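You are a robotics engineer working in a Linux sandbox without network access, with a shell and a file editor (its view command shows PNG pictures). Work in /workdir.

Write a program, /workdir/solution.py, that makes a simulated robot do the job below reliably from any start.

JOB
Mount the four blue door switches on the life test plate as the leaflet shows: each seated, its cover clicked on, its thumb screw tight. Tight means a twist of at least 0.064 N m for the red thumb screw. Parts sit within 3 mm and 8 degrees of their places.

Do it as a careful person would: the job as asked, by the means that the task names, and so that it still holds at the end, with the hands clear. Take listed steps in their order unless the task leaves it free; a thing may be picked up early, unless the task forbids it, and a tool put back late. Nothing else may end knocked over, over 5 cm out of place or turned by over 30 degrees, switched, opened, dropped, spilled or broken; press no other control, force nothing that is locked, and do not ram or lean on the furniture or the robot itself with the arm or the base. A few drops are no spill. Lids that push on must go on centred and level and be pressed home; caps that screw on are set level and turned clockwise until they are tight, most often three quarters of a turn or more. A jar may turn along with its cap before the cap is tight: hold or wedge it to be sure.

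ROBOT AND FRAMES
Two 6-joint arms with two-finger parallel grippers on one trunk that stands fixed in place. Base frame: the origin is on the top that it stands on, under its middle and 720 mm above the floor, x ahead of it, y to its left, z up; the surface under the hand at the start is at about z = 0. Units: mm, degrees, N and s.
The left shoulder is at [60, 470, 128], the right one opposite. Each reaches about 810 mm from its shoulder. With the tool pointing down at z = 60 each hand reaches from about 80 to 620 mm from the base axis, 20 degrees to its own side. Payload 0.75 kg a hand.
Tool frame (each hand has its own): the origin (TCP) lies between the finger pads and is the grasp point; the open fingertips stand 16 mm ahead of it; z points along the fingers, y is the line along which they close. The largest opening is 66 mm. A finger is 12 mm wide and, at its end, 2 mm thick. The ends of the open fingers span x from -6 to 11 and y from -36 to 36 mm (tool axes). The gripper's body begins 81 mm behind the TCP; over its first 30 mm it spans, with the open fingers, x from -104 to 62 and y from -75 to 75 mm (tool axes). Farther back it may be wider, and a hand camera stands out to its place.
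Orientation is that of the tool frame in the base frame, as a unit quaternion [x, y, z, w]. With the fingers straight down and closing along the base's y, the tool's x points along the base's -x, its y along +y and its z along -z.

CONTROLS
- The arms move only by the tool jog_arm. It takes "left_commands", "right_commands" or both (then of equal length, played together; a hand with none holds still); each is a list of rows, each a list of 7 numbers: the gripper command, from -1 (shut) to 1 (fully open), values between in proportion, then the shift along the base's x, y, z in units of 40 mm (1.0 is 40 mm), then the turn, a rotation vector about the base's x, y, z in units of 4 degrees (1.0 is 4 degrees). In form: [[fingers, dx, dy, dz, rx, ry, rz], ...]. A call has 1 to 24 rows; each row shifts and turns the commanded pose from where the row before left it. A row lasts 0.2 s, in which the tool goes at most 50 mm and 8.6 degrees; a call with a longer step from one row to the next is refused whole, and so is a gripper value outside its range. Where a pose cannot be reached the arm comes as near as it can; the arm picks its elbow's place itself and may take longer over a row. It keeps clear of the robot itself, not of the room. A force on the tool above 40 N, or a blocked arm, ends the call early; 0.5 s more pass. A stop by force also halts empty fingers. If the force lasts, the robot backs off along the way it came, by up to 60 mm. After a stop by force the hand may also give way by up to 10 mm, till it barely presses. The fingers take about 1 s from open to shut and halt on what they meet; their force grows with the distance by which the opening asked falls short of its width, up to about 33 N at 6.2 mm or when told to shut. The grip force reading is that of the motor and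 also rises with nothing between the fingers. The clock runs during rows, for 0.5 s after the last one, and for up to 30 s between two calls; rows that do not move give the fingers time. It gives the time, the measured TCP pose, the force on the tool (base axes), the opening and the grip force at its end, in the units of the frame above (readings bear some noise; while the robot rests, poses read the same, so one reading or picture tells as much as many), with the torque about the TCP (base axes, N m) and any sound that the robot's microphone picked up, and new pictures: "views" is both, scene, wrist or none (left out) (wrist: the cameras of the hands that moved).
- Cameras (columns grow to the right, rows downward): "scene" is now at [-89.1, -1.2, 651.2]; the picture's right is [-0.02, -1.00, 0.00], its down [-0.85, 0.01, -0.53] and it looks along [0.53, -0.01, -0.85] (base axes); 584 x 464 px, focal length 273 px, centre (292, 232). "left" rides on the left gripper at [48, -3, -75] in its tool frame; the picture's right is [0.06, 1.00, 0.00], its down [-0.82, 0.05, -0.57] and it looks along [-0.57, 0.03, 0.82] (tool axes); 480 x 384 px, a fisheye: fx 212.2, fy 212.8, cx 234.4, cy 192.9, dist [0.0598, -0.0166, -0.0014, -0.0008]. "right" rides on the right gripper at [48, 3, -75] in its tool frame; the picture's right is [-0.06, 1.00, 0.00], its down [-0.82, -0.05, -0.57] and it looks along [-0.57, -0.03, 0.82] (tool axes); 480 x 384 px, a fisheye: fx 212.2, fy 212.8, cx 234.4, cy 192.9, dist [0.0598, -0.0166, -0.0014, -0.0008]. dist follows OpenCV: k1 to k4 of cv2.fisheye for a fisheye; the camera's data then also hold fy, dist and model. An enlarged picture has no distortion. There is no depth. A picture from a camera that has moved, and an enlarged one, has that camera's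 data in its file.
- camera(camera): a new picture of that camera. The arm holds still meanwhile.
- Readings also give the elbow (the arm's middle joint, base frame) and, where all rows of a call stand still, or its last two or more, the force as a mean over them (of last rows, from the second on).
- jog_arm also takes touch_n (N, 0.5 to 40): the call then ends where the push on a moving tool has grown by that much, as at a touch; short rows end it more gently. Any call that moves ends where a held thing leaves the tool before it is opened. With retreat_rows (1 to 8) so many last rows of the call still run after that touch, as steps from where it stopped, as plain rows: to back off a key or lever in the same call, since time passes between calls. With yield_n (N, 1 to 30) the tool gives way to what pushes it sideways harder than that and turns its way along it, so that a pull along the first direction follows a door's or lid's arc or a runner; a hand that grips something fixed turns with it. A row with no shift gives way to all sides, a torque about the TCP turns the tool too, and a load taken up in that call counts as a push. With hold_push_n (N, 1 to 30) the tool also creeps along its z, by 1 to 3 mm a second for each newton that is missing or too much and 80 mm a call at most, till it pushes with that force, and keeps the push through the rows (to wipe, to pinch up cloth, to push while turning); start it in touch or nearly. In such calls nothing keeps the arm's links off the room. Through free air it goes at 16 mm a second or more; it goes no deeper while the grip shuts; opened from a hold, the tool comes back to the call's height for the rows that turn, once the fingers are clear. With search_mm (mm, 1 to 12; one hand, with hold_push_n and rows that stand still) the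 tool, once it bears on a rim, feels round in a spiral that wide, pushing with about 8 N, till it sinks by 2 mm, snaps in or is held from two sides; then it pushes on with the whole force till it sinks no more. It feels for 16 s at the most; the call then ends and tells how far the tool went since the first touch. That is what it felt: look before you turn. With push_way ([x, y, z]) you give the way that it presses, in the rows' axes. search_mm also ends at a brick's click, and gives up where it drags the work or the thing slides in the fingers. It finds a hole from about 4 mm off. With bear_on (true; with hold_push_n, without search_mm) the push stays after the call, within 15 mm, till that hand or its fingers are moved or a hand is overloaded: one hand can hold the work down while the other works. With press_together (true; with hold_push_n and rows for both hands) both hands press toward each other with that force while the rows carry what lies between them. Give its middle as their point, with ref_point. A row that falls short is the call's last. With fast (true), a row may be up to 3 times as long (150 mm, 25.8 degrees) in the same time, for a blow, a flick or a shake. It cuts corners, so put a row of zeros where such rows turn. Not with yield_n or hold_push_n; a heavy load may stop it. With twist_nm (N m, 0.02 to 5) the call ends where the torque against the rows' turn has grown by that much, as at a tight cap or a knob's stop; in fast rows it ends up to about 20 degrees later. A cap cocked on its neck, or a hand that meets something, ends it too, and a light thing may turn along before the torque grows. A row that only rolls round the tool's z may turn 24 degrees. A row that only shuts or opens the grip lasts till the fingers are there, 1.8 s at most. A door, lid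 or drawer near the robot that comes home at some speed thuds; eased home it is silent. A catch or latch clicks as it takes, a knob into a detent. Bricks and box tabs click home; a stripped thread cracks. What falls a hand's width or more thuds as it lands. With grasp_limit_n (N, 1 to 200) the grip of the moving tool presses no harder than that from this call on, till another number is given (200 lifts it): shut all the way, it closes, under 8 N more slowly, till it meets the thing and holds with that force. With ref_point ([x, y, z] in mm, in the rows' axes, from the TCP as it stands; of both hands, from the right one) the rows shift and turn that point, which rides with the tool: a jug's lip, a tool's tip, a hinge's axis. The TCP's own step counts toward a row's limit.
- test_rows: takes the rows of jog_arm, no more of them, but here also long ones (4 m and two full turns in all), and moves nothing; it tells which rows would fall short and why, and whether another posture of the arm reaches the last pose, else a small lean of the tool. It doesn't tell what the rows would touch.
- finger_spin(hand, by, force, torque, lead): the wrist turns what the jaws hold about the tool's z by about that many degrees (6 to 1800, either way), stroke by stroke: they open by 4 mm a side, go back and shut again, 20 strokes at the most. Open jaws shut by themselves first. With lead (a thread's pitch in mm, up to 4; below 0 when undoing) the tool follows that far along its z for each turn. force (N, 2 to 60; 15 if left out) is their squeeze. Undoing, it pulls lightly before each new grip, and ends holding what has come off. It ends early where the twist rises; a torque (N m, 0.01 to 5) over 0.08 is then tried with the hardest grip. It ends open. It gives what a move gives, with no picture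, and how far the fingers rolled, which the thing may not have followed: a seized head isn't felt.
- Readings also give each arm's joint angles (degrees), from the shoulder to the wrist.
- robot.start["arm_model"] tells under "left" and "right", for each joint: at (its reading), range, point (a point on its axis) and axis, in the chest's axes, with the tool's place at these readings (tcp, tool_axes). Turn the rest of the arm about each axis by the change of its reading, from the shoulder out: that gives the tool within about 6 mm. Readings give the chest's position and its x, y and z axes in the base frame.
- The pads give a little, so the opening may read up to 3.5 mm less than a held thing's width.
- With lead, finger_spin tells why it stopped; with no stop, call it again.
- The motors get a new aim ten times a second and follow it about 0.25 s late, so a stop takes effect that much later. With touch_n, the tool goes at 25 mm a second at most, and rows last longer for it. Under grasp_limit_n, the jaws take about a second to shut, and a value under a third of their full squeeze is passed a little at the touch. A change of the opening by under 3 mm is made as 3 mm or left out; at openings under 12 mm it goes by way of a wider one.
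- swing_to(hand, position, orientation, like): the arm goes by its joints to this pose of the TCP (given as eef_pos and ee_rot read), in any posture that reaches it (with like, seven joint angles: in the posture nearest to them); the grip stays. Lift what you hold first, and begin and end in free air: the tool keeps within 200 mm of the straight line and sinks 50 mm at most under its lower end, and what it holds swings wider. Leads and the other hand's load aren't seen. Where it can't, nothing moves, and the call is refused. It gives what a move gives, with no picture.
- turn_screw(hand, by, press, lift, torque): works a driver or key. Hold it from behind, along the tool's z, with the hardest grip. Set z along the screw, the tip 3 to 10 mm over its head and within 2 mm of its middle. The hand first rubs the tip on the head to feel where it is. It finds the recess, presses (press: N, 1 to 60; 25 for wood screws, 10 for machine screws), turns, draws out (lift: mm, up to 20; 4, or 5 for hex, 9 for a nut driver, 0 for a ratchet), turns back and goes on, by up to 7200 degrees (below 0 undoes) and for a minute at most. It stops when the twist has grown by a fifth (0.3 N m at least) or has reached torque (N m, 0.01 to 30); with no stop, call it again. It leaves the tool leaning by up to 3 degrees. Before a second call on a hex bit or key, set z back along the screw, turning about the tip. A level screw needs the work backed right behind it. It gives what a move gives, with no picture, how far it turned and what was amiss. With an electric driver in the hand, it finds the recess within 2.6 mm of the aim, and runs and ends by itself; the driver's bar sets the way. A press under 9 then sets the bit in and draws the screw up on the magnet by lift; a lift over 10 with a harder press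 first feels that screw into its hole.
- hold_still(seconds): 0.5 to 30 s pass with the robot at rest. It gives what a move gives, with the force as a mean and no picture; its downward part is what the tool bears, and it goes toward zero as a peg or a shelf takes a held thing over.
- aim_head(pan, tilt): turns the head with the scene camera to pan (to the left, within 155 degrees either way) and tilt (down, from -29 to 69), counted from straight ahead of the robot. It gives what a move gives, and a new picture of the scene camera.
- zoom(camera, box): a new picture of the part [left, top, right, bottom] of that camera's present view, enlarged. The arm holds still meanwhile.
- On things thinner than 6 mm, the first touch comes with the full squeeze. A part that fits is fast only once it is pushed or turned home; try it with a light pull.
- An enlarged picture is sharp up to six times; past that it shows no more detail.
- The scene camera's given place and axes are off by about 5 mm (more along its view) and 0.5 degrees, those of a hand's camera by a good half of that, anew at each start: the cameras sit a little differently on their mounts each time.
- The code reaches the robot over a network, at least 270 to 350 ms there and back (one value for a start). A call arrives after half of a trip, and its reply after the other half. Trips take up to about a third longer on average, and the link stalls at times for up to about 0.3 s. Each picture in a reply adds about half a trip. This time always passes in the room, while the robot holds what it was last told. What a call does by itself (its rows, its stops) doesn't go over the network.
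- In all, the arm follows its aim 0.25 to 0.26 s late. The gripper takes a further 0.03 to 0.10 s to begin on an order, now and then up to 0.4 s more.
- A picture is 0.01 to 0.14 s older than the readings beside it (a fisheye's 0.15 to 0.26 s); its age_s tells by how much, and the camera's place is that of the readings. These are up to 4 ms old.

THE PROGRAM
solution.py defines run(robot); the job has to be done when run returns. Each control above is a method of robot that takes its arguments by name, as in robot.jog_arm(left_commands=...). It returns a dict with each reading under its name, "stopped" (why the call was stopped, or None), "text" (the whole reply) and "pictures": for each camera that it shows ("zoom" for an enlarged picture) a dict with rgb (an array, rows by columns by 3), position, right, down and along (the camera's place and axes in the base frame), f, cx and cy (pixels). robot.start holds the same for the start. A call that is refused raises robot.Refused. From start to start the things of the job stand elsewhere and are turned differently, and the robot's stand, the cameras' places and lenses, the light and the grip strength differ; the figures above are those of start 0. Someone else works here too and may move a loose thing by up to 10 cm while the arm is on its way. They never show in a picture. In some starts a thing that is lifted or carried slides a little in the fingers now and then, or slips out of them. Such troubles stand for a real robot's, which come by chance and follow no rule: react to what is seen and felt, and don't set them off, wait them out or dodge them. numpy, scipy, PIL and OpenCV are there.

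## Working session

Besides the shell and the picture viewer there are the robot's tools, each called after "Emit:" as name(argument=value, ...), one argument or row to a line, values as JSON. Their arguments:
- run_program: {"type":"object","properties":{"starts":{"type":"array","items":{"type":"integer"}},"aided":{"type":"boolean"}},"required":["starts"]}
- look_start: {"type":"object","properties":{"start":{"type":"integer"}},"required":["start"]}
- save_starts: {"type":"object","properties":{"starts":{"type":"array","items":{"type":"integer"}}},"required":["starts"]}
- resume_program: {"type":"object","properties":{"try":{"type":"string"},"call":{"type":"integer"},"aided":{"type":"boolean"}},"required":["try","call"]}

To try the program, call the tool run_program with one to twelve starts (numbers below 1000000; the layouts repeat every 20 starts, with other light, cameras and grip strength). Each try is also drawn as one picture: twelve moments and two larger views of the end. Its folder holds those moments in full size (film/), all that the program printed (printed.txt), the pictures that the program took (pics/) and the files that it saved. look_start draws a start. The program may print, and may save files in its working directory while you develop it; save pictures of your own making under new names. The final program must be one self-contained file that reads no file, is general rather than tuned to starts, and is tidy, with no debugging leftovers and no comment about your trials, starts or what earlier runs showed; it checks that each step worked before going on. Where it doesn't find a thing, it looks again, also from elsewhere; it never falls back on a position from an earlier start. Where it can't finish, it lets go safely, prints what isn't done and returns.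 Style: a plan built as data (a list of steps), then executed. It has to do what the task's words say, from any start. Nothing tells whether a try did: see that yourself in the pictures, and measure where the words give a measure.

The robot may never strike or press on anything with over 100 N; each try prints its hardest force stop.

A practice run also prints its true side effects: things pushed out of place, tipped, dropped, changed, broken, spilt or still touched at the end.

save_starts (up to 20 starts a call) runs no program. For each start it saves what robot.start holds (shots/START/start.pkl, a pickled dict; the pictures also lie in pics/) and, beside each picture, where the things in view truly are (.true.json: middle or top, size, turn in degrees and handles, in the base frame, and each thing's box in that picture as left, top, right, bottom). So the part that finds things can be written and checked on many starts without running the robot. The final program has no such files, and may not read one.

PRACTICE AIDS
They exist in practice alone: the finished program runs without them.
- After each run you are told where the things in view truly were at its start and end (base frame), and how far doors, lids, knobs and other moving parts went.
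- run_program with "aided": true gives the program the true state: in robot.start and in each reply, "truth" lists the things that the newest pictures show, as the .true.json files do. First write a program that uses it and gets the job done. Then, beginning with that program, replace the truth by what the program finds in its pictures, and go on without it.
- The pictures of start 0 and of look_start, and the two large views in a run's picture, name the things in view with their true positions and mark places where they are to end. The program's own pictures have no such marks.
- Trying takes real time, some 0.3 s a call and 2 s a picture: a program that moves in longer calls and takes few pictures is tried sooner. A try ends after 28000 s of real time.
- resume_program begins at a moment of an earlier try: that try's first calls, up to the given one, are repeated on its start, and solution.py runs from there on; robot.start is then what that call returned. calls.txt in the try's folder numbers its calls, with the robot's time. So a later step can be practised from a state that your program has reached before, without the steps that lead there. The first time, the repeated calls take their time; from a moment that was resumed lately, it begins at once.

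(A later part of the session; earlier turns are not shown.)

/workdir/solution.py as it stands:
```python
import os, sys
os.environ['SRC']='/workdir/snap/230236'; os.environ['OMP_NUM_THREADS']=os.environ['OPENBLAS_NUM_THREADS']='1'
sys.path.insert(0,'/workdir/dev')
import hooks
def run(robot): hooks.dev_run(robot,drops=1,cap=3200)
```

View /tmp/m.png

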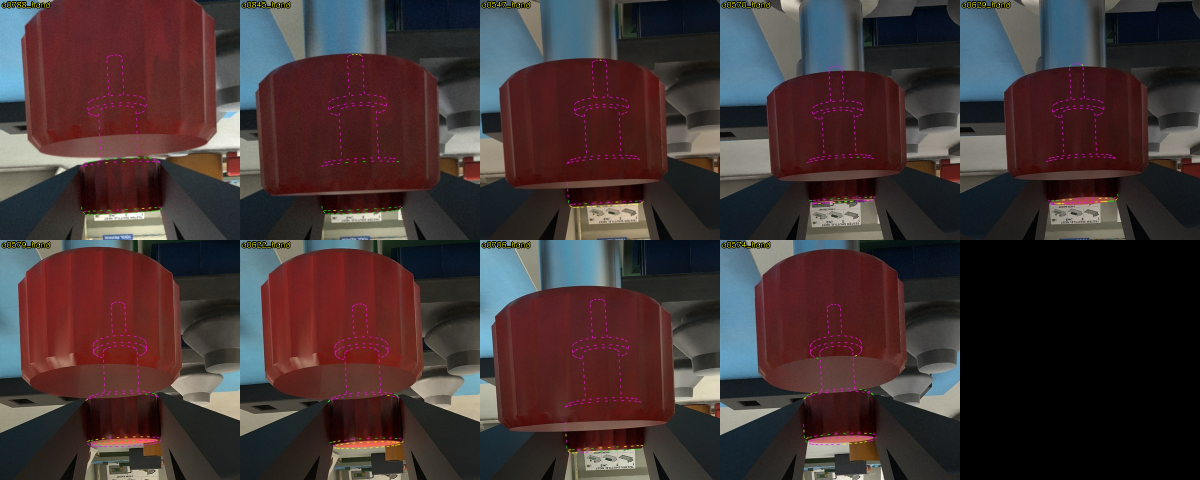

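```bash
cd /workdir && ls && diff -r src snap/pass039/src; cat build.sh mk.sh; wc -l src/*
```

```text
build.sh
dev
mk.sh
mont.py
pics
runs
safe_solution.py
shots
snap
solution.py
src
start0
#!/bin/bash
# the self-contained program
d=/workdir/snap/build_$(date +%H%M%S); mkdir -p $d; cp /workdir/src/*.py $d/
cat /workdir/src/[a-y]_*.py > /workdir/solution.py
python3 -c "import ast,sys; ast.parse(open('/workdir/solution.py').read())" && wc -l /workdir/solution.py
#!/bin/bash
# usage: mk.sh 'extra args for dev_run'   - snapshot the sources and write a development solution.py
d=/workdir/snap/$(date +%H%M%S); mkdir -p $d; cp /workdir/src/*.py $d/
cat > /workdir/solution.py <<EOT
import os, sys
os.environ['SRC']='$d'; os.environ['OMP_NUM_THREADS']=os.environ['OPENBLAS_NUM_THREADS']='1'
sys.path.insert(0,'/workdir/dev')
import hooks
def run(robot): hooks.dev_run(robot,$1)
EOT
    84 src/a_geometry.py
   124 src/b_body.py
   155 src/c_models.py
   257 src/d_vision.py
   242 src/e_arm.py
   269 src/f_survey.py
   316 src/g_plan.py
   488 src/h_job.py
  1935 totaldiff: snap/pass039/src: No such file or directory
```

```bash
cd /workdir && cat src/h_job.py src/g_plan.py
```

```text
# ---------------------------------------------------------------- the job

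OVER = 28   # how high over its home a part is lined up
DESCENT = {SWITCH: ((-0.3, 18), (-1, 10), (-2, 4), (-2, -2)),   # the way home, as (x, z) from there
           COVER: ((0, 20), (0, 11.5), (0, 5.5), (0, 0.5)),
           SCREW: ((0, 11), (0, 4), (0, -1.5))}
AS_TAKEN = (1, 0.8, 0.8, 1.5, 1.2, 1.5)     # how freely a held part is fitted, in the tool frame,
SLID = (4, 0.8, 4, 5, 8, 2)                 # and one that has slid in the fingers
SLIDES = ((0, 0, 0), (8, 0, 0), (-8, 0, 0), (0, 12, 0), (0, -12, 0), (0, 25, 0), (0, -25, 0))
NEARBY = 35         # how near to a part a failed grasp counts against it
MOST_PUSHES = 6     # after so many, things that can't be made out are left alone
STROKE = 160        # the wrist turns a screw from minus to plus this angle, and only to zero near the end
TWIST = 0.14        # N m at which a screw counts as tight
THREAD = 1440       # degrees from a screw that stands in its hole to a tight one
SINKING = 3.2       # and how far it sinks meanwhile


class Job:
    """The steps of the job. Each checks its result, and raises Trouble where it is not as it should be."""

    def __init__(self, robot):
        self.robot, self.bench = robot, Bench(robot)
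        self.arms = {side: Arm(robot, side) for side in ("left", "right")}
        self.intended = None    # the move by which a part is about to be taken
        self.carried = None     # the move of the part that a hand holds
        self.failures = []      # tool poses at which taking a part did not work out
        self.pushes = []        # where the fingertips set out to push something free
        self.fastened = set()   # parts that have clicked on or taken their thread, and must not be lifted again
        self.turned = {}        # how far each screw has been turned
        self.surveyed = None    # the kind of part for which the bench was last surveyed
        self.scene_of_trouble = BENCH_MIDDLE

    # ------------------------------------------------ moving about

    def go(self, arm, tool):
        for other in self.arms.values():
            if other is not arm:
                self.park(other)
        load = [apply(inv(self.carried.grasp), self.carried.part.kind.body.points[::6])] if self.carried else []
        arm.travel(route(arm, arm.solve(tool), self.bench.things(), load))

    def park(self, arm):
        rest = arm.linkage.solve(shift(250, arm.linkage.shoulder[1], 220) @ DOWN)
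        if np.abs(arm.read - rest).max() > 3:
            arm.travel([*route(arm, np.r_[arm.read[0], rest[1:]], self.bench.things()), rest])

    def clear_hands(self):
        for arm in self.arms.values():
            self.park(arm)

    def wake(self):
        for arm in self.arms.values():
            arm.anchor()
        self.clear_hands()

    def recover(self):
        """Get both hands free and out of the way, whatever they were at."""
        self.failures += [self.intended.tool] if self.intended else []
        self.surveyed = self.intended = None
        for arm in self.arms.values():
            arm.anchor()
            if arm.pose[2, 3] < 150:
                self.scene_of_trouble = arm.pose[:3, 3] * (1, 1, 0)
            if arm.holding and self.carried and self.carried.arm is arm:
                arm.glide(shift(z=OVER) @ arm.pose)
                self.lay_aside(self.carried, self.bench.plate)
            elif arm.pose[2, 3] < 100:
                self.let_go(arm)
        self.carried = None
        self.clear_hands()

    # ------------------------------------------------ looking

    def find_plate(self):
        self.robot.aim_head(pan=0, tilt=62)
        self.bench.find_plate()
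        self.bench.survey()

    def survey(self, kind):
        """Find the loose parts: with the head camera and, where some of this kind are missing, with the hands'."""
        self.clear_hands()
        self.bench.survey()
        suspects = self.bench.newcomers(kind)[:3]
        self.bench.begin(kind)
        for place in suspects:
            if arm := self.bench.missing(kind) and self.view(shift(*place), 60):
                self.examine(arm, kind, place)
        places = [apply(self.bench.plate, (10, y, 0)) for y in (-55, 55)] + list(LOOKOUTS)
        for place in sorted([self.scene_of_trouble, *places], key=lambda place: norm(place - self.scene_of_trouble)):
            if arm := self.bench.missing(kind) and self.view(shift(*place), 120):
                self.seek(arm, kind, place)
        if self.bench.missing(kind) and len(self.pushes) < MOST_PUSHES and any([self.push_free(place) for place in suspects]):
            raise Trouble(f"a {kind.name} could not be made out as it lay")
        self.surveyed = kind

    def seek(self, arm, kind, place):
        """Look closely at whatever has the colour of a missing part around a place."""
        masks = [(body, frame) for body, frame in self.bench.things()
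                 if body is kind.body or body.high[2] > 45 or (kind is COVER and body.stuff == [DARK])]
        picture = arm.look(place + box(-100, 100, -100, 100, 0, 0))
        for spot in likely_places(picture, kind, [arm.fingers, *masks])[:6]:
            if self.bench.missing(kind):
                self.examine(arm, kind, perch(picture.frame[:3, 3], spot, self.bench.things()))

    def examine(self, arm, kind, place):
        """Take what the hand camera shows at a place for a missing part, if it fits well enough."""
        found = self.look_at(arm, kind, place)
        part, eye = Part(kind, found.frame), (arm.pose @ arm.mount)[:3, 3]
        others = [other for other in [*self.bench.loose, *self.bench.mounted.values()] if other.kind is kind]
        if found.quality > kind.plausible + 0.08 and not any(part.overlaps(other, eye) for other in others):
            self.bench.loose.append(part)

    def look_at(self, arm, kind, place, part=None):
        """The best fit of a part about at a place in an enlarged picture of the hand camera."""
        homes = [self.bench.home(kind, station) for station in STATIONS if not self.is_mounted(kind, station)]
        expected = [turned_about(part.frame, rot(UP * yaw), place) for yaw in (-8, 0, 8)] if part else [
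            home for home in homes if norm(apply(home, kind.body.middle) - place) < 26]
        return recognise(arm.look(place + box(-36, 36, -36, 36, -8, 8)), kind, place, self.bench.things(part), arm.fingers, expected)

    def view(self, frame, height):
        """Bring a hand's camera over a place; returns the arm, if one gets there."""
        views = [(arm, view) for arm in self.arms.values() for view in views_of(arm, frame, height, self.bench.things(), 1)]
        arm, view = min(views, key=lambda item: effort(*item), default=(None, None))
        if arm:
            arm.grip = 1.0
            self.go(arm, view)
        return arm

    def calibrate(self, side):
        """Learn how far an arm's readings are off, from several views of the plate."""
        arm, plate = self.arms[side], self.bench.plate
        arm.set_opening(66)
        if arm.measure_mount() < 0.4:
            raise Trouble(f"the {side} camera does not show its fingers")
        for view in plan_calibration(arm, plate, self.bench.things(), 9):
            self.go(arm, view if arm.sightings else view @ shift(z=-40))
            picture = arm.look(apply(plate, PLATE.bounds) if not arm.sightings else apply(arm.pose, box(-30, 70, -60, 60, 50, 50)))
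            radius, angle = (14, 3) if arm.sightings else (40, 6)
            guesses = [plate @ turn(z=yaw) for yaw in np.arange(-angle, angle + 1, 3)]
            found = locate(picture, PLATE, guesses, radius, (radius,) * 3 + (angle,) * 3, 2, [arm.fingers])
            found = fit(picture, PLATE, found.frame, 1.5, screens=[arm.fingers])
            if found.quality > 0.45:
                arm.calibrate(found.frame, plate)
                if len(arm.sightings) >= 5 and gap(found.frame, plate)[0] < 3:
                    return
        arm.sightings.clear()
        raise Trouble(f"the views of the {side} camera do not agree")

    def inspect(self, arm, part):
        """Find a loose part anew, from close by."""
        found = self.look_at(arm, part.kind, part.middle, part)
        if found.quality < part.kind.plausible:
            self.bench.loose.remove(part)
            raise Trouble(f"the {part.kind.name} is not where it was")
        part.frame = found.frame

    def measure_grasp(self, move, picture=None):
        """Find how the held part sits in the fingers; returns how far its origin has moved in them."""
        arm, kind, held = move.arm, move.part.kind, inv(move.grasp)
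        picture = picture or arm.look(apply(arm.pose @ held, kind.body.bounds), 60)
        picture, screens = picture.within(arm.pose), [(make_fingers(arm.opening), np.eye(4))]
        found = fit(picture, kind.body, held, 1.5, AS_TAKEN, screens)
        for slide in SLIDES:
            if not any(slide) or found.quality < kind.sure - 0.1:
                slid = fit(picture, kind.body, turned_about(held, rot(slide), TIP - 6 * Z), 4, SLID, screens)
                found = best([found, Fit(slid.frame, slid.quality - 0.06)])
        if found.quality < kind.plausible - 0.05:
            raise Trouble(f"the {kind.name} does not show in the fingers")
        move.grasp, move.part.frame = inv(found.frame), arm.pose @ found.frame
        return gap(found.frame, held)[0]

    def sight(self, arm, station, others=()):
        """A picture of a station, and how the plate in it lies off its place; others are parts in front of it."""
        plate = self.bench.plate
        points = [apply(plate @ shift(y=STATIONS[station]), box(-30, 50, -48, 48, 12, 40))]
        picture = arm.look(np.vstack(points + [apply(part.frame, part.kind.body.bounds) for part in others]))
        screens = [arm.fingers, *((part.kind.body, part.frame) for part in [*self.bench.mounted.values(), *others])]
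        found = locate(picture, PLATE, [plate], 8, (5, 5, 5, 1, 1, 1), 1, screens)
        if found.quality < 0.3:
            raise Trouble("the plate does not show in the hand camera")
        return picture, found.frame @ inv(plate)

    def sits(self, arm, station, part):
        """Whether the hand camera shows a part at its home."""
        kind = part.kind
        part.frame = home = self.bench.home(kind, station)
        picture, offset = self.sight(arm, station, [part])
        screens = [arm.fingers, *((body, offset @ frame) for body, frame in near(self.bench.things(), part.middle, 40))]
        found = locate(picture, kind.body, [offset @ home], 6, (3, 3, 3, 5, 5, 5), 1, screens)
        seen = inv(offset) @ found.frame
        miss = apply(seen, kind.body.middle) - part.middle
        angle = angle_between(seen[:3, 2], UP) if kind is SCREW else gap(seen, home)[1]
        return found.quality > kind.plausible and norm(miss[:2]) < 2.8 and -6.5 < miss[2] < 3.2 and angle < 7

    def check(self, arm, station, part):
        """See that a part sits at its home, looking from other sides where one look leaves a doubt."""
        kind = part.kind
        self.bench.mounted.pop((kind, station), None)
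        views = (view for height in (70, 100) for view in views_of(arm, part.frame, height, self.bench.things(), 1))
        while not self.sits(arm, station, part):
            view = next(views, None)
            if view is None:
                self.bench.loose.append(part)
                raise Trouble(f"the {kind.name} does not sit at its place")
            self.go(arm, view)
        self.bench.mounted[kind, station] = part

    # ------------------------------------------------ taking parts and laying them down

    def choose(self, parts, home):
        """The best move that brings one of the parts to its home, or nearer to that."""
        arms, things = self.arms.values(), self.bench.things
        parts = [part for part in parts if sum(norm(tool[:3, 3] - part.middle) < NEARBY for tool in self.failures) < 2]
        moves = [plan_mounting(arm, part, home, things(part), self.failures) for part in parts for arm in arms]
        for part in parts if all(move.cost > 22 for move in filter(None, moves)) else ():
            ways = [move for arm in arms for skew in SKEWS for move in ways_to_take(arm, part, self.failures, skew)]
            moves.append(ways and plan_setting_down(arms, ways, home, things(part)))
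        return min(filter(None, moves), key=lambda move: move.cost + 8 * (not move.mounts) + move.part.middle[1] / 100, default=None)

    def approach(self, kind, home):
        """Bring a hand over a part, and settle there how to take it."""
        parts = [part for part in self.bench.loose if part.kind is kind]
        if not parts:
            raise Trouble(f"no {kind.name} is in view")
        parts = list(filter(self.bench.is_on_plate, parts)) or parts
        move = self.choose(parts, home)
        for part in parts:
            if arm := not move and self.view(shift(*part.middle), 80):
                self.inspect(arm, part)
                move = self.choose([part], home)
        for _ in range(4):
            if not move:
                self.push_free(parts[0].middle, parts[0])
                break
            self.intended, arm, hover = move, move.arm, move.hover
            arm.grip = move.opening / 33 - 1
            self.go(arm, hover)
            self.inspect(arm, move.part)
            move = self.choose([move.part], home) or self.choose(parts, home)
            if move and move.arm is arm and close(move.hover, hover, *AT_HAND):
                return move
        raise Trouble(f"no {kind.name} could be taken as it lay")

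    def push_free(self, place, part=None):
        """Push what lies at a place toward the open, as far as it goes lightly; returns whether a hand got to it."""
        self.failures = [tool for tool in self.failures if norm(tool[:3, 3] - place) > NEARBY]
        plan = plan_push(self.arms.values(), place, self.bench.plate, self.bench.things(part), self.pushes)
        if plan:
            arm, path = plan
            self.pushes.append(apply(path[0], TIP))
            self.intended, arm.grip = None, SHUT / 33 - 1
            self.go(arm, path[0])
            for tool in path:
                arm.glide(tool, 4)
                if gap(arm.pose, tool)[0] > 6:
                    break
            arm.anchor()
            arm.glide(shift(z=LIFT) @ arm.pose)
        return bool(plan)

    def take_hold(self, move):
        self.intended, arm, part = move, move.arm, move.part
        arm.grip, arm.clicked = move.opening / 33 - 1, False
        arm.glide(move.tool @ shift(z=-28), 8)
        for back in (12, 3):
            arm.glide(move.tool @ shift(z=-back))
        arm.settle(move.tool, TIP, 1.2, 1.0, 4)
        miss = apply(inv(move.tool) @ arm.pose, TIP) - TIP
        if norm(miss[:2]) > 3.5 or miss[2] < min(-2.5, move.pinch.least + 1 - move.depth):
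            raise Trouble(f"the fingers do not get round the {part.kind.name}")
< truncated lines 273-535 >
...bs(tools[..., 2, 1]) < MOST_SLOPE)


def effort(arm, tools):
    """How awkward tool poses are to reach, to lift from and to draw back from; endless where it can't be done."""
    joints = arm.solve(np.stack([tools, shift(z=LIFT) @ tools, tools @ shift(z=-0.75 * HOVER)]))
    room = (np.minimum(joints - JOINT_LOW, JOINT_HIGH - joints) / JOINT_ZONE).min(0)
    lowest = (tools[..., 2, :3] @ PALM.corners.T).min(-1) + tools[..., 2, 3]
    possible = (room > 0).all(-1) & (lowest > 11) & (np.ptp(joints, axis=0).max(-1) < 30)
    costs = 3 * (np.maximum(1 - room, 0) ** 2).sum(-1) + (tilt(tools) / 25) ** 2 + (np.maximum(22 - lowest, 0) / 8) ** 2
    return np.where(possible, costs, np.inf)


def crowding(arm, tools, opening, things):
    """What it costs that the hand comes so near to things in these poses."""
    spare = 4
    for joints in arm.solve(np.array(tools)):
        spare = clearance(arm, joints, opening, things, most=spare)
        if spare < -2.5:
            return np.inf
    return ((4 - spare) / 2) ** 2 + 8 * max(0, 0.5 - spare)


def route(arm, goal, things, load=()):
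    """Postures by which an arm gets to a goal posture with room to spare: it rises and draws back as far as it has to."""
    things = [*things, FLOOR]

    def spare(joints):
        return clearance(arm, joints, arm.opening if arm.holding else max(arm.opening, 33 * (arm.grip + 1)), things, load)

    def shortfall(postures):
        ends = [(spare(end), arm.tool(end)) for end in (arm.read, goal)]
        worst = 0
        for start, end in zip([arm.read, *postures], postures):
            for joints in arm.between(start, end, 22, 10):
                wanted = min(22, *(room + 0.3 * gap(tool, arm.tool(joints))[0] for room, tool in ends))
                worst = max(worst, wanted - 3 - spare(joints))
        return worst

    options = []
    for rise, draw in ((0, 0), (5, 0), (10, 0), (8, 8), (17, 0), (17, 12), (26, 20), (36, 34)):
        raised = [np.clip(end + [0, -rise, draw, 0, 0, 0], np.minimum(end, JOINT_LOW), np.maximum(end, JOINT_HIGH))
                  for end in (arm.read, goal)]
        postures = [*raised, goal] if rise else [goal]
        options.append((shortfall(postures), postures))
        if options[-1][0] <= 0:
            break
    return min(options, key=lambda option: option[0])[1]


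@cache
def pinch_grasps(kind):
    """Tool poses in a part's frame that close on it, and the pinch that each uses."""
    grasps, pinches = [], []
    for pinch, pitch, side in itertools.product(kind.pinches, range(0, 360, 5), (1, -1)):
        way = rot(pinch.axis * pitch) @ (-X if pinch.axis is Z else -Z)
        grasps.append(pose(np.c_[np.cross(side * pinch.axis, way), side * pinch.axis, way], pinch.centre) @ shift(*Z * pinch.depth - TIP))
        pinches.append(pinch)
    return np.array(grasps), pinches


@dataclass
class Move:
    """How an arm is to take a part, and where the part is to go."""
    arm: Arm
    part: Part
    pinch: Pinch
    grasp: np.ndarray           # the tool's pose in the part's frame
    tool: np.ndarray = None     # and on the part as it lies
    opening: float = 66.0
    depth: float = 0.0          # how far the fingertips reach past the pinch's centre
    cost: float = 0.0
    goal: np.ndarray = None
    mounts: bool = False

    @property
    def hover(self):
        return self.tool @ shift(z=-HOVER)

    def variants(self):
        """The move itself, and as it can be made in tight places: opened less, reaching less far, or to one side."""
        yield self
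        opening, spare = max(self.opening - WIDE, self.pinch.width) + NARROW, min(0.6 * self.depth, self.depth - self.pinch.least)
        for back, aside in itertools.product((0, spare) if spare > 1.8 else (0,), (0, 2.5, -2.5)):
            yield replace(self, opening=opening, depth=self.depth - back, tool=self.tool @ shift(0, aside, -back),
                          grasp=self.grasp @ shift(z=-back), cost=self.cost + 1.5 + 0.8 * back + abs(aside))


def ways_to_take(arm, part, failures, skew=0):
    """Every way in which the arm could close on the part, things around it aside; closing may turn it by the skew."""
    grasps, pinches = pinch_grasps(part.kind)
    widths, depths, leasts, is_spare = np.array([(pinch.width, pinch.depth, pinch.least, pinch is not pinches[0]) for pinch in pinches]).T
    is_axial = np.array([pinch.axis is Z for pinch in pinches])
    side, blindness = part.kind.blind
    hidden = ramp(angle_between((grasps @ arm.mount)[:, :3, 3] - pinches[0].centre, side), 36, 20) ** 2 * (1 - is_spare)
    floor, moves = part.kind.lowest(part.frame), []
    for spin, frame in enumerate(part.kind.alike(part.frame)):
        frame = turned_about(frame, rot(UP * skew), apply(frame, pinches[0].centre))
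        tools = frame @ grasps
        slope = np.abs(tools[:, 2, 1])
        openings = np.minimum(widths + np.where(slope < 0.2, WIDE, NARROW) + abs(skew) / 3, 66)
        lowest = tools[:, 2, :3] @ TIP + tools[:, 2, 3] - 5.4 * np.abs(tools[:, 2, 0]) - (openings / 2 + 1.6) * slope
        back = np.maximum(floor + 1.2 - lowest, 0) / np.maximum(-tools[:, 2, 2], 0.1)
        tools[:, :3, 3] -= tools[:, :3, 2] * back[:, None]
        usable = np.flatnonzero(level_enough(tools) & (depths - back > leasts) & ~(is_axial & (spin > 0)) & ~((is_spare > 0) & (skew != 0)))
        if len(usable):
            costs = 6 * (back / depths) ** 2 + (slope / 0.25) ** 2 + 3 * is_spare + blindness * hidden
            moves += [Move(arm, part, pinches[k], inv(frame) @ tools[k], tools[k], openings[k], depths[k] - back[k], cost)
                      for k, cost in zip(usable, costs[usable] + effort(arm, tools[usable])) if np.isfinite(cost)]
    if moves:
        tools = np.array([move.tool for move in moves])
        extra = sum(8 * close(tools, tool @ turn(z=spin), 20, 25) for tool in failures for spin in (0, 180))
        extra = extra + abs(skew) / 2 - 3 * close(tools, arm.pose @ shift(z=HOVER), *AT_HAND)
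        for move, cost in zip(moves, extra):
            move.cost += cost
    return moves


def roomiest(moves, onward, things, count=16):
    """The best moves once room for the hand is counted; onward is the least that each will cost afterwards."""
    ranked, totals = [], onward + [move.cost for move in moves]
    for k in np.argsort(totals)[:200]:
        if not np.isfinite(totals[k]) or (len(ranked) >= count and totals[k] >= ranked[count - 1][0]):
            break
        chosen = replace(moves[k], cost=np.inf)
        for move in moves[k].variants():
            if move.cost < chosen.cost:
                cost = move.cost + crowding(move.arm, [move.tool, move.tool @ shift(z=-18), move.hover], move.opening, things)
                chosen = replace(move, cost=cost) if cost < chosen.cost else chosen
        if np.isfinite(chosen.cost):
            ranked.append((onward[k] + chosen.cost, chosen))
            ranked.sort(key=lambda item: item[0])
    return [move for _, move in ranked[:count]]


def cheapest(moves, goals, price, things):
    """The move and goal that cost least; price tells what the tool's poses at the goals cost."""
    if not moves:
        return None
    tools = goals @ np.array([move.grasp for move in moves])[:, None]
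    costs, checked = price(tools) + [[move.cost] for move in moves], set()
    while len(checked) < 200 and np.isfinite(costs.min()):
        row, column = pair = np.unravel_index(costs.argmin(), costs.shape)
        move = moves[row]
        if pair in checked:
            return replace(move, goal=goals[column], cost=costs[pair])
        checked.add(pair)
        costs[pair] += crowding(move.arm, [tools[pair], tools[pair] @ shift(z=-25)], move.pinch.width + RELEASE, things)
    return None


def mounting_effort(arm, kind, tools, slack=0):
    return np.where(tilt(tools) < kind.most_tilt + slack, effort(arm, tools) + 2 * (tilt(tools) / kind.most_tilt) ** 2, np.inf)


def plan_seating(move, homes, things, slack=0):
    """The best of these poses in which to mount a part that is held as the move says, if there is one."""
    return cheapest([move], homes, partial(mounting_effort, move.arm, move.part.kind, slack=slack), things)


def plan_mounting(arm, part, home, things, failures):
    """The best way for an arm to take a part straight to its home, if there is one."""
    moves = [move for move in ways_to_take(arm, part, failures) if move.pinch is part.kind.pinches[0]]
    if not moves:
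        return None
    goals, price = part.kind.alike(home), partial(mounting_effort, arm, part.kind)
    onward = price(goals @ np.array([move.grasp for move in moves])[:, None]).min(1)
    move = cheapest(roomiest(moves, onward, things), goals, price, things)
    return move and replace(move, mounts=True)


def headroom(tools, things):
    """What it costs that the wrist comes so near to the tall things in these tool poses."""
    room = distance_to([thing for thing in things if thing[0].high[2] > 100], tools[..., :3, 3] - 170 * tools[..., :3, 2], 105)
    return ((105 - room) / 12) ** 2


def free_places(arms, part, lean, home, things):
    """Poses in which a part could be let go on the bench, and how much trouble it would still be to mount it from each."""
    kind, rarity = part.kind, part.kind.leans.get(lean, 0.02)
    grid = at_height(np.array(list(itertools.product(range(110, 460, 25), range(-250, 380, 25)))), 5)
    room = distance_to(things, grid, 75)
    free = (room > 33) & (norm(grid - home[:3, 3], axis=1) < 260)
    places, poses = np.array([shift(x, y) for x, y, _ in grid[free]])[:, None], kind.resting(lean, 30)
    rests = places @ np.array([kind.settled(frame) for frame in poses])
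    values = 60 + norm(rests[..., :3, 3] - home[:3, 3], axis=-1) / 15
    grasps, pinches = pinch_grasps(kind)
    tools = rests[0, 0] @ grasps
    handy = level_enough(tools) & (np.abs(tools[:, 2, 1]) < 0.1)
    direct = handy & (tilt(tools) < MOST_TILT - 8) & [pinch is pinches[0] and k % 4 < 2 for k, pinch in enumerate(pinches)]
    righted = np.array([kind.resting(usual)[0] for usual in kind.righted])[:, None] @ grasps
    righting = handy & level_enough(righted).any(0) & (rarity > 0.02)
    for arm in arms:
        for k in np.flatnonzero(direct | righting):
            plan = direct[k] and plan_seating(Move(arm, part, pinches[k], grasps[k]), kind.alike(home), things)
            cost = min(plan.cost if plan else np.inf, 15 + 2 * (tilt(righted[:, k]).min() / 25) ** 2 if righting[k] else np.inf)
            if np.isfinite(cost):
                values = np.minimum(values, cost + 1.5 * effort(arm, rests @ grasps[k]) + headroom(rests @ grasps[k], things))
    wanted_room = 75 if rarity else 55
    values += 200 * rarity + ((np.maximum(wanted_room - room, 0) / 10) ** 2 + norm(grid - part.middle, axis=1) / 150)[free, None]
    return (places @ poses).reshape(-1, 4, 4), values.ravel()


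def plan_setting_down(arms, moves, home, things):
    """The best of the moves, all of one part, that lays it where it is easier to mount."""
    part, plans = moves[0].part, []
    for lean in dict.fromkeys([*part.kind.righted, *part.kind.leans]):
        if any(plan.cost < 45 for plan in filter(None, plans)):
            break
        goals, values = free_places(arms, part, lean, home, things)
        values += sum(12 * close(goals, frame, 70, 50) for frame in part.laid)
        values[close(goals, part.frame, 30, 25)] = np.inf
        for arm in {move.arm for move in moves}:
            def price(tools):
                return np.where(level_enough(tools), values + effort(arm, tools) + (tools[..., 2, 1] / 0.25) ** 2, np.inf)
            own = [move for move in moves if move.arm is arm]
            tools = goals[0] @ np.array([move.grasp for move in own])
            onward = np.where(level_enough(tools), (tilt(tools) / 25) ** 2, np.inf)
            plans.append(cheapest(roomiest(own, onward, things), goals, price, things))
    return min(filter(None, plans), key=lambda move: move.cost, default=None)


def way_out(frame, things):
    """How far along a frame's x a part can be pushed toward free room, and how much room it has there."""
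    ahead = np.arange(40, 170, 8)
    room = distance_to(things, apply(frame, np.outer(ahead, X) + 5 * Z)).clip(0)
    most = np.maximum.accumulate(room)
    room[np.logical_or.accumulate((most > 8) & (room < most / 2))] = 0
    return ahead[room.argmax()], room.max()


def plan_push(arms, place, plate, things, tried):
    """An arm, and tool poses along which its shut fingers push whatever lies at a place out into the open."""
    hands = np.array([turn(*lean) @ turn(z=yaw) @ DOWN @ shift(*-TIP)
                      for yaw in range(0, 360, 90) for lean in ((0, 0), (12, 0), (-12, 0), (0, 16), (0, -16))])
    options, plan, least = [], None, np.inf
    for heading in range(0, 360, 90):
        frame = shift(*place[:2]) @ pose(plate[:3, :3]) @ turn(z=heading)
        length, room = way_out(frame, things)
        for aside, z in itertools.product(range(-18, 19, 3), PUSH_HEIGHTS):
            tips = frame @ np.array([shift(max(x, -44), aside, z + max(-44 - x, 0)) for x in range(-76, length - 10, 8)])
            if z < place[2] + 6 and distance_to(things, tips[:, :3, 3]).min() > 3:
                cost = (aside / 5) ** 2 + z / 4 + length / 30 - room / 2 + sum(10 * (norm(tips[0, :3, 3] - tip) < 20) for tip in tried)
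                options += [(cost + extra, arm, tips, hand) for arm in arms
                            for extra, hand in zip(effort(arm, tips[[0, -1], None] @ hands).max(0), hands)]
    for cost, arm, tips, hand in sorted(options, key=lambda option: option[0])[:800]:
        if cost < least and (cost := cost + crowding(arm, tips[::2] @ hand, SHUT, things) / 2) < least:
            plan, least = (arm, tips @ hand), cost
    return plan


def views_of(arm, frame, height, things, count):
    """Up to count tool poses from which the hand camera looks down on a place, the easiest first."""
    views = np.array([frame @ turn(z=yaw) @ DOWN @ turn(y=pitch) @ turn(x=roll) @ shift(z=-height)
                      for yaw in range(0, 360, 30) for pitch in (-20, 0, 20) for roll in (-15, 0, 15)])
    costs = effort(arm, views)
    clear = (views[k] for k in np.argsort(costs) if np.isfinite(costs[k]) and clearance(arm, arm.solve(views[k]), 66, things) > 20)
    return list(itertools.islice(clear, count))


def plan_calibration(arm, plate, things, count):
    """Views of the plate that are as unlike in posture as can be."""
    views = [view for y in (-60, 0, 60) for view in views_of(arm, plate @ shift(10, y, 25), 90, things, 100)]
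    views = sorted(views, key=partial(effort, arm))[:150]
    if not views:
        raise Trouble(f"the {arm.side} hand does not get over the plate")
    joints, chosen = arm.solve(np.array(views)) * (3, 1, 1, 1, 1, 0.4), [0]
    while len(chosen) < count:
        chosen.append(norm(joints[:, None] - joints[chosen], axis=2).min(1).argmax())
    return [views[k] for k in chosen]
```

```bash
cd /workdir && ls snap/pass039; for f in src/*.py; do diff $f snap/pass039/$(basename $f); done; sed -n 268,490p src/h_job.py
```

```text
a_geometry.py
b_body.py
c_models.py
d_vision.py
e_arm.py
f_survey.py
g_plan.py
h_job.py
solution.py
159,163c159,162
<     def measure_grasp(self, move, picture=None):
<         """Find how the held part sits in the fingers; returns how far its origin has moved in them."""
<         arm, kind, held = move.arm, move.part.kind, inv(move.grasp)
<         picture = picture or arm.look(apply(arm.pose @ held, kind.body.bounds), 60)
<         picture, screens = picture.within(arm.pose), [(make_fingers(arm.opening), np.eye(4))]
---
>     def measure_grasp(self, move, picture):
>         """Find how the held part sits in the fingers."""
>         arm, kind = move.arm, move.part.kind
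>         picture, held, screens = picture.within(arm.pose), inv(move.grasp), [(make_fingers(arm.opening), np.eye(4))]
172d170
<         return gap(found.frame, held)[0]
281c279
<         self.measure_grasp(move)
---
>         self.measure_grasp(move, move.arm.look(apply(move.arm.pose @ inv(move.grasp), move.part.kind.body.bounds), 60))
344c342
<         for is_last in (False, False, True):
---
>         for _ in range(3):
351,353c349
<             height = self.lower(move, home)
<             askew = kind is SCREW and not is_last and self.measure_grasp(move) > 2.5
<             if not askew and self.seat(move, station, height):
---
>             if self.seat(move, station, self.lower(move, home)):
            arm.glide(move.tool @ shift(z=-back))
        arm.settle(move.tool, TIP, 1.2, 1.0, 4)
        miss = apply(inv(move.tool) @ arm.pose, TIP) - TIP
        if norm(miss[:2]) > 3.5 or miss[2] < min(-2.5, move.pinch.least + 1 - move.depth):
            raise Trouble(f"the fingers do not get round the {part.kind.name}")
        arm.set_opening(0)
        if not -4.5 < arm.opening - move.pinch.width < 2:
            raise Trouble(f"the fingers shut to {arm.opening} mm on the {part.kind.name}")
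        move.grasp, self.carried = move.grasp @ shift(miss[0], 0, miss[2]), move
        self.bench.loose.remove(part)

    def lift(self, move):
        move.arm.glide(shift(z=LIFT) @ move.tool, 8)
        self.measure_grasp(move)
        self.intended = None

    def let_go(self, arm):
        """Open the fingers a little and draw them back."""
        if arm.grip < -0.9:
            arm.set_opening(arm.opening + RELEASE + 1)
        self.carried = None
        arm.glide(arm.pose @ shift(z=-HOVER), 8)

    def lay_aside(self, move, home):
        """Lay the held part on the bench where it is best taken from anew, or else back where it lay."""
        arm, part = move.arm, move.part
        plan = plan_setting_down(self.arms.values(), [replace(move, tool=arm.pose, cost=0)], home, self.bench.things())
        tool = plan.goal @ move.grasp if plan else move.tool
        self.go(arm, shift(z=OVER) @ tool)
        for height in (8, 0.5):
            arm.glide(shift(z=height) @ tool)
        arm.anchor()
        part.frame = part.kind.settled(plan.goal) if plan else tool @ inv(move.grasp)
        part.laid += (part.frame,)
        self.bench.loose.append(part)
        self.let_go(arm)

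    # ------------------------------------------------ mounting

    def is_mounted(self, kind, station):
        return (kind, station) in self.bench.mounted

    def mount(self, kind, station):
        """Bring a part to its home at a station, laying it down on the way where it has to be taken otherwise."""
        home = self.bench.home(kind, station)
        if self.surveyed is not kind:
            self.survey(kind)
        for part in self.bench.loose if (kind, station) in self.fastened else ():
            if part.kind is kind and close(kind.alike(part.frame), home, 8, 12).any():
                self.bench.loose.remove(part)
                self.bench.mounted[kind, station] = Part(kind, home)
                return None
        for _ in range(5):
            move = self.approach(kind, home)
            self.take_hold(move)
            if not (close(kind.alike(move.part.frame), home, 3.5, 6).any() and self.seat(move, station, 0)):
                self.lift(move)
                if not (move.mounts and self.put_in(move, station)):
                    self.lay_aside(move, home)
                    continue
            return self.check(move.arm, station, move.part)
        raise Trouble(f"the {kind.name} does not go into its place")

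    def fits(self, move, homes):
        """Whether the part, as it is held, can be mounted in one of these poses; the best becomes the move's goal."""
        plan = plan_seating(move, homes, self.bench.things(), slack=6)
        move.goal = plan and plan.goal
        return bool(plan)

    def put_in(self, move, station):
        """Line the held part up over its station, lower it and let go; returns whether it went in."""
        arm, part, kind = move.arm, move.part, move.part.kind
        if not self.fits(move, kind.alike(self.bench.home(kind, station))):
            return False
        self.go(arm, shift(z=OVER) @ move.goal @ move.grasp)
        arm.clicked = False
        for is_last in (False, False, True):
            part.frame = arm.pose @ inv(move.grasp)
            picture, offset = self.sight(arm, station, [part])
            self.measure_grasp(move, picture)
            if not self.fits(move, move.goal[None]):
                break
            home = offset @ move.goal
            height = self.lower(move, home)
            askew = kind is SCREW and not is_last and self.measure_grasp(move) > 2.5
            if not askew and self.seat(move, station, height):
                return True
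            arm.glide(shift(z=OVER - self.height(move, home)) @ arm.pose)
        return False

    @staticmethod
    def height(move, home):
        return (inv(home) @ move.arm.pose @ inv(move.grasp))[2, 3]

    def lower(self, move, home):
        """Lower the held part to its home till something holds it up; returns how high over it it is then."""
        (x, z), *path = DESCENT[move.part.kind]
        move.arm.settle(home @ shift(x, 0, z) @ move.grasp, inv(move.grasp)[:3, 3], 0.7)
        for x, z in path:
            move.arm.glide(home @ shift(x, 0, z) @ move.grasp, 3)
            if self.height(move, home) > z + 4.5:
                break
        move.arm.anchor()
        return self.height(move, home)

    def seat(self, move, station, height):
        """Let go of the held part, so high over its home, if it is in; returns whether it was."""
        seated = self.snap_on(move.arm, station, height) if move.part.kind is COVER else height < 3
        if seated:
            self.intended, self.turned[station] = None, 0
            self.let_go(move.arm)
        return seated

    def snap_on(self, arm, station, height):
        """Press the held cover on till it clicks, feeling round for the switch where it rests too high."""
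        press, feel = partial(arm.push_down, 30, 10), partial(arm.push_down, 22, 3, search_mm=3)
        for push in (press, feel, press) if height < 5 else (feel, press) if height < 8.5 else ():
            if not arm.clicked:
                push()
        if arm.clicked:
            self.fastened.add((COVER, station))
        return arm.clicked

    def tighten(self, station):
        """Turn a screw in, stroke by stroke, till the wrist has felt it tight twice."""
        head = self.bench.home(SCREW, station) @ shift(z=40)
        tools = head @ np.array([turn(z=yaw) @ DOWN for yaw in range(0, 360, 30)])
        arm = min(self.arms.values(), key=lambda arm: effort(arm, tools).min())
        tool = min(tools, key=lambda tool: abs(arm.solve(tool)[5]))
        tool = tool @ turn(z=-STROKE - arm.linkage.sign * arm.solve(tool)[5]) @ shift(x=-1)
        arm.grip = 30 / 33 - 1
        self.go(arm, shift(z=OVER) @ tool)
        tool = self.sight(arm, station)[1] @ tool
        arm.glide(shift(z=16) @ tool)
        tight = 0
        while tight < 2 and self.turned[station] < THREAD + 1000:
            arm.settle(shift(z=-0.6 * SINKING * min(self.turned[station] / THREAD, 1)) @ tool, TIP - 4 * Z)
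            arm.anchor()
            arm.set_opening(0)
            if not 16 < arm.opening < 21:
                self.let_go(arm)
                self.check(arm, station, self.bench.mounted[SCREW, station])
                raise Trouble("the fingers do not hold the screw's head")
            stopped = self.stroke(arm, station, self.turned[station] > THREAD - 600 or tight)
            tight = 0 if not stopped else tight + 1 if arm.rolled < 45 - STROKE else 1
            arm.set_opening(30)
            arm.roll(-STROKE, 22)
        self.let_go(arm)
        if tight < 2:
            self.fastened.remove((SCREW, station))
            self.bench.loose.append(self.bench.mounted.pop((SCREW, station)))
            raise Trouble("the screw does not take its thread")
        if self.turned[station] < THREAD / 2:
            raise Trouble("the screw binds before it is home")

    def stroke(self, arm, station, gently):
        """Turn the held screw by one stroke; returns whether the twist stopped it."""
        self.fastened.add((SCREW, station))
        try:
            arm.roll(*((0, 7) if gently else (STROKE, 22)), twist_nm=TWIST)
            return False
        except Tight:
            return True
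        finally:
            self.turned[station] += arm.rolled + STROKE


# ---------------------------------------------------------------- the plan

ATTEMPTS = 8


@dataclass(frozen=True)
class Step:
    name: str
    action: Callable
    arguments: tuple = ()
    holds: Callable = lambda *_: True   # whether its result still stands


def mounting(words, kind, station):
    return Step(f"{words} at {station}", Job.mount, (kind, station), Job.is_mounted)


PLAN = [Step("draw the arms back", Job.wake),
        Step("find the plate and the parts", Job.find_plate),
        *(Step(f"calibrate the {side} arm", Job.calibrate, (side,)) for side in ("left", "right")),
        *(mounting("seat the switch", SWITCH, station) for station in STATIONS),
        *(mounting("click on the cover", COVER, station) for station in STATIONS),
        *(step for station in STATIONS for step in (mounting("put in the screw", SCREW, station),
                                                    Step(f"tighten the screw at {station}", Job.tighten, (station,)))),
        Step("clear the hands", Job.clear_hands)]


def attempt(job, name, action, *arguments):
    """Whether an action went through without trouble."""
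    try:
        action(job, *arguments)
        return True
    except (Trouble, job.robot.Refused) as trouble:
        print(f"{name}: {trouble}")
        return False


def carry_out(job, done):
    """Take the first open step till none is left; after each trouble the hands are freed. Returns the steps not done."""
    troubles = Counter()
    while pending := [step for step in PLAN if step not in done or not step.holds(job, *step.arguments)]:
        step = pending[0]
        if attempt(job, step.name, step.action, *step.arguments):
            done.add(step)
            continue
        troubles[step] += 1
        if not any(attempt(job, "free the hands", Job.recover) for _ in range(4)) or troubles[step] == ATTEMPTS:
            break
    return pending


def run(robot):
    pending = carry_out(Job(robot), set())
    print("Not done: " + "; ".join(step.name for step in pending) if pending else "All four switches are mounted.")
```

```bash
cd /workdir && ls runs | tail -30; cp safe_solution.py solution.py; grep -n "" runs/041_start79/printed.txt | tail -40
```

```text
038_start57
038_start58
038_start59
038_start60
038_start61
039_start62
039_start63
039_start64
039_start65
039_start66
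039_start67
039_start68
039_start69
039_start70
039_start71
039_start72
039_start73
040_start72
041_start74
041_start75
041_start76
041_start77
041_start78
041_start79
041_start80
041_start81
041_start82
041_start83
041_start84
041_start85
1:seat the switch at RR: dropped on purpose
2:click on the cover at RR: dropped on purpose
3:click on the cover at RR: the cover is not where it was
4:put in the screw at RL: the screw does not show in the fingers
5:free the hands: the part slipped out of the right hand
6:put in the screw at RL: the part slipped out of the left hand
7:put in the screw at RL: the part slipped out of the left hand
8:put in the screw at RL: no screw could be taken as it lay
9:put in the screw at RL: the part slipped out of the left hand
10:put in the screw at RL: the part slipped out of the left hand
11:put in the screw at RL: no screw could be taken as it lay
12:put in the screw at RL: the part slipped out of the left hand
13:not done: put in the screw at RL at 1400.2 calls 747
```

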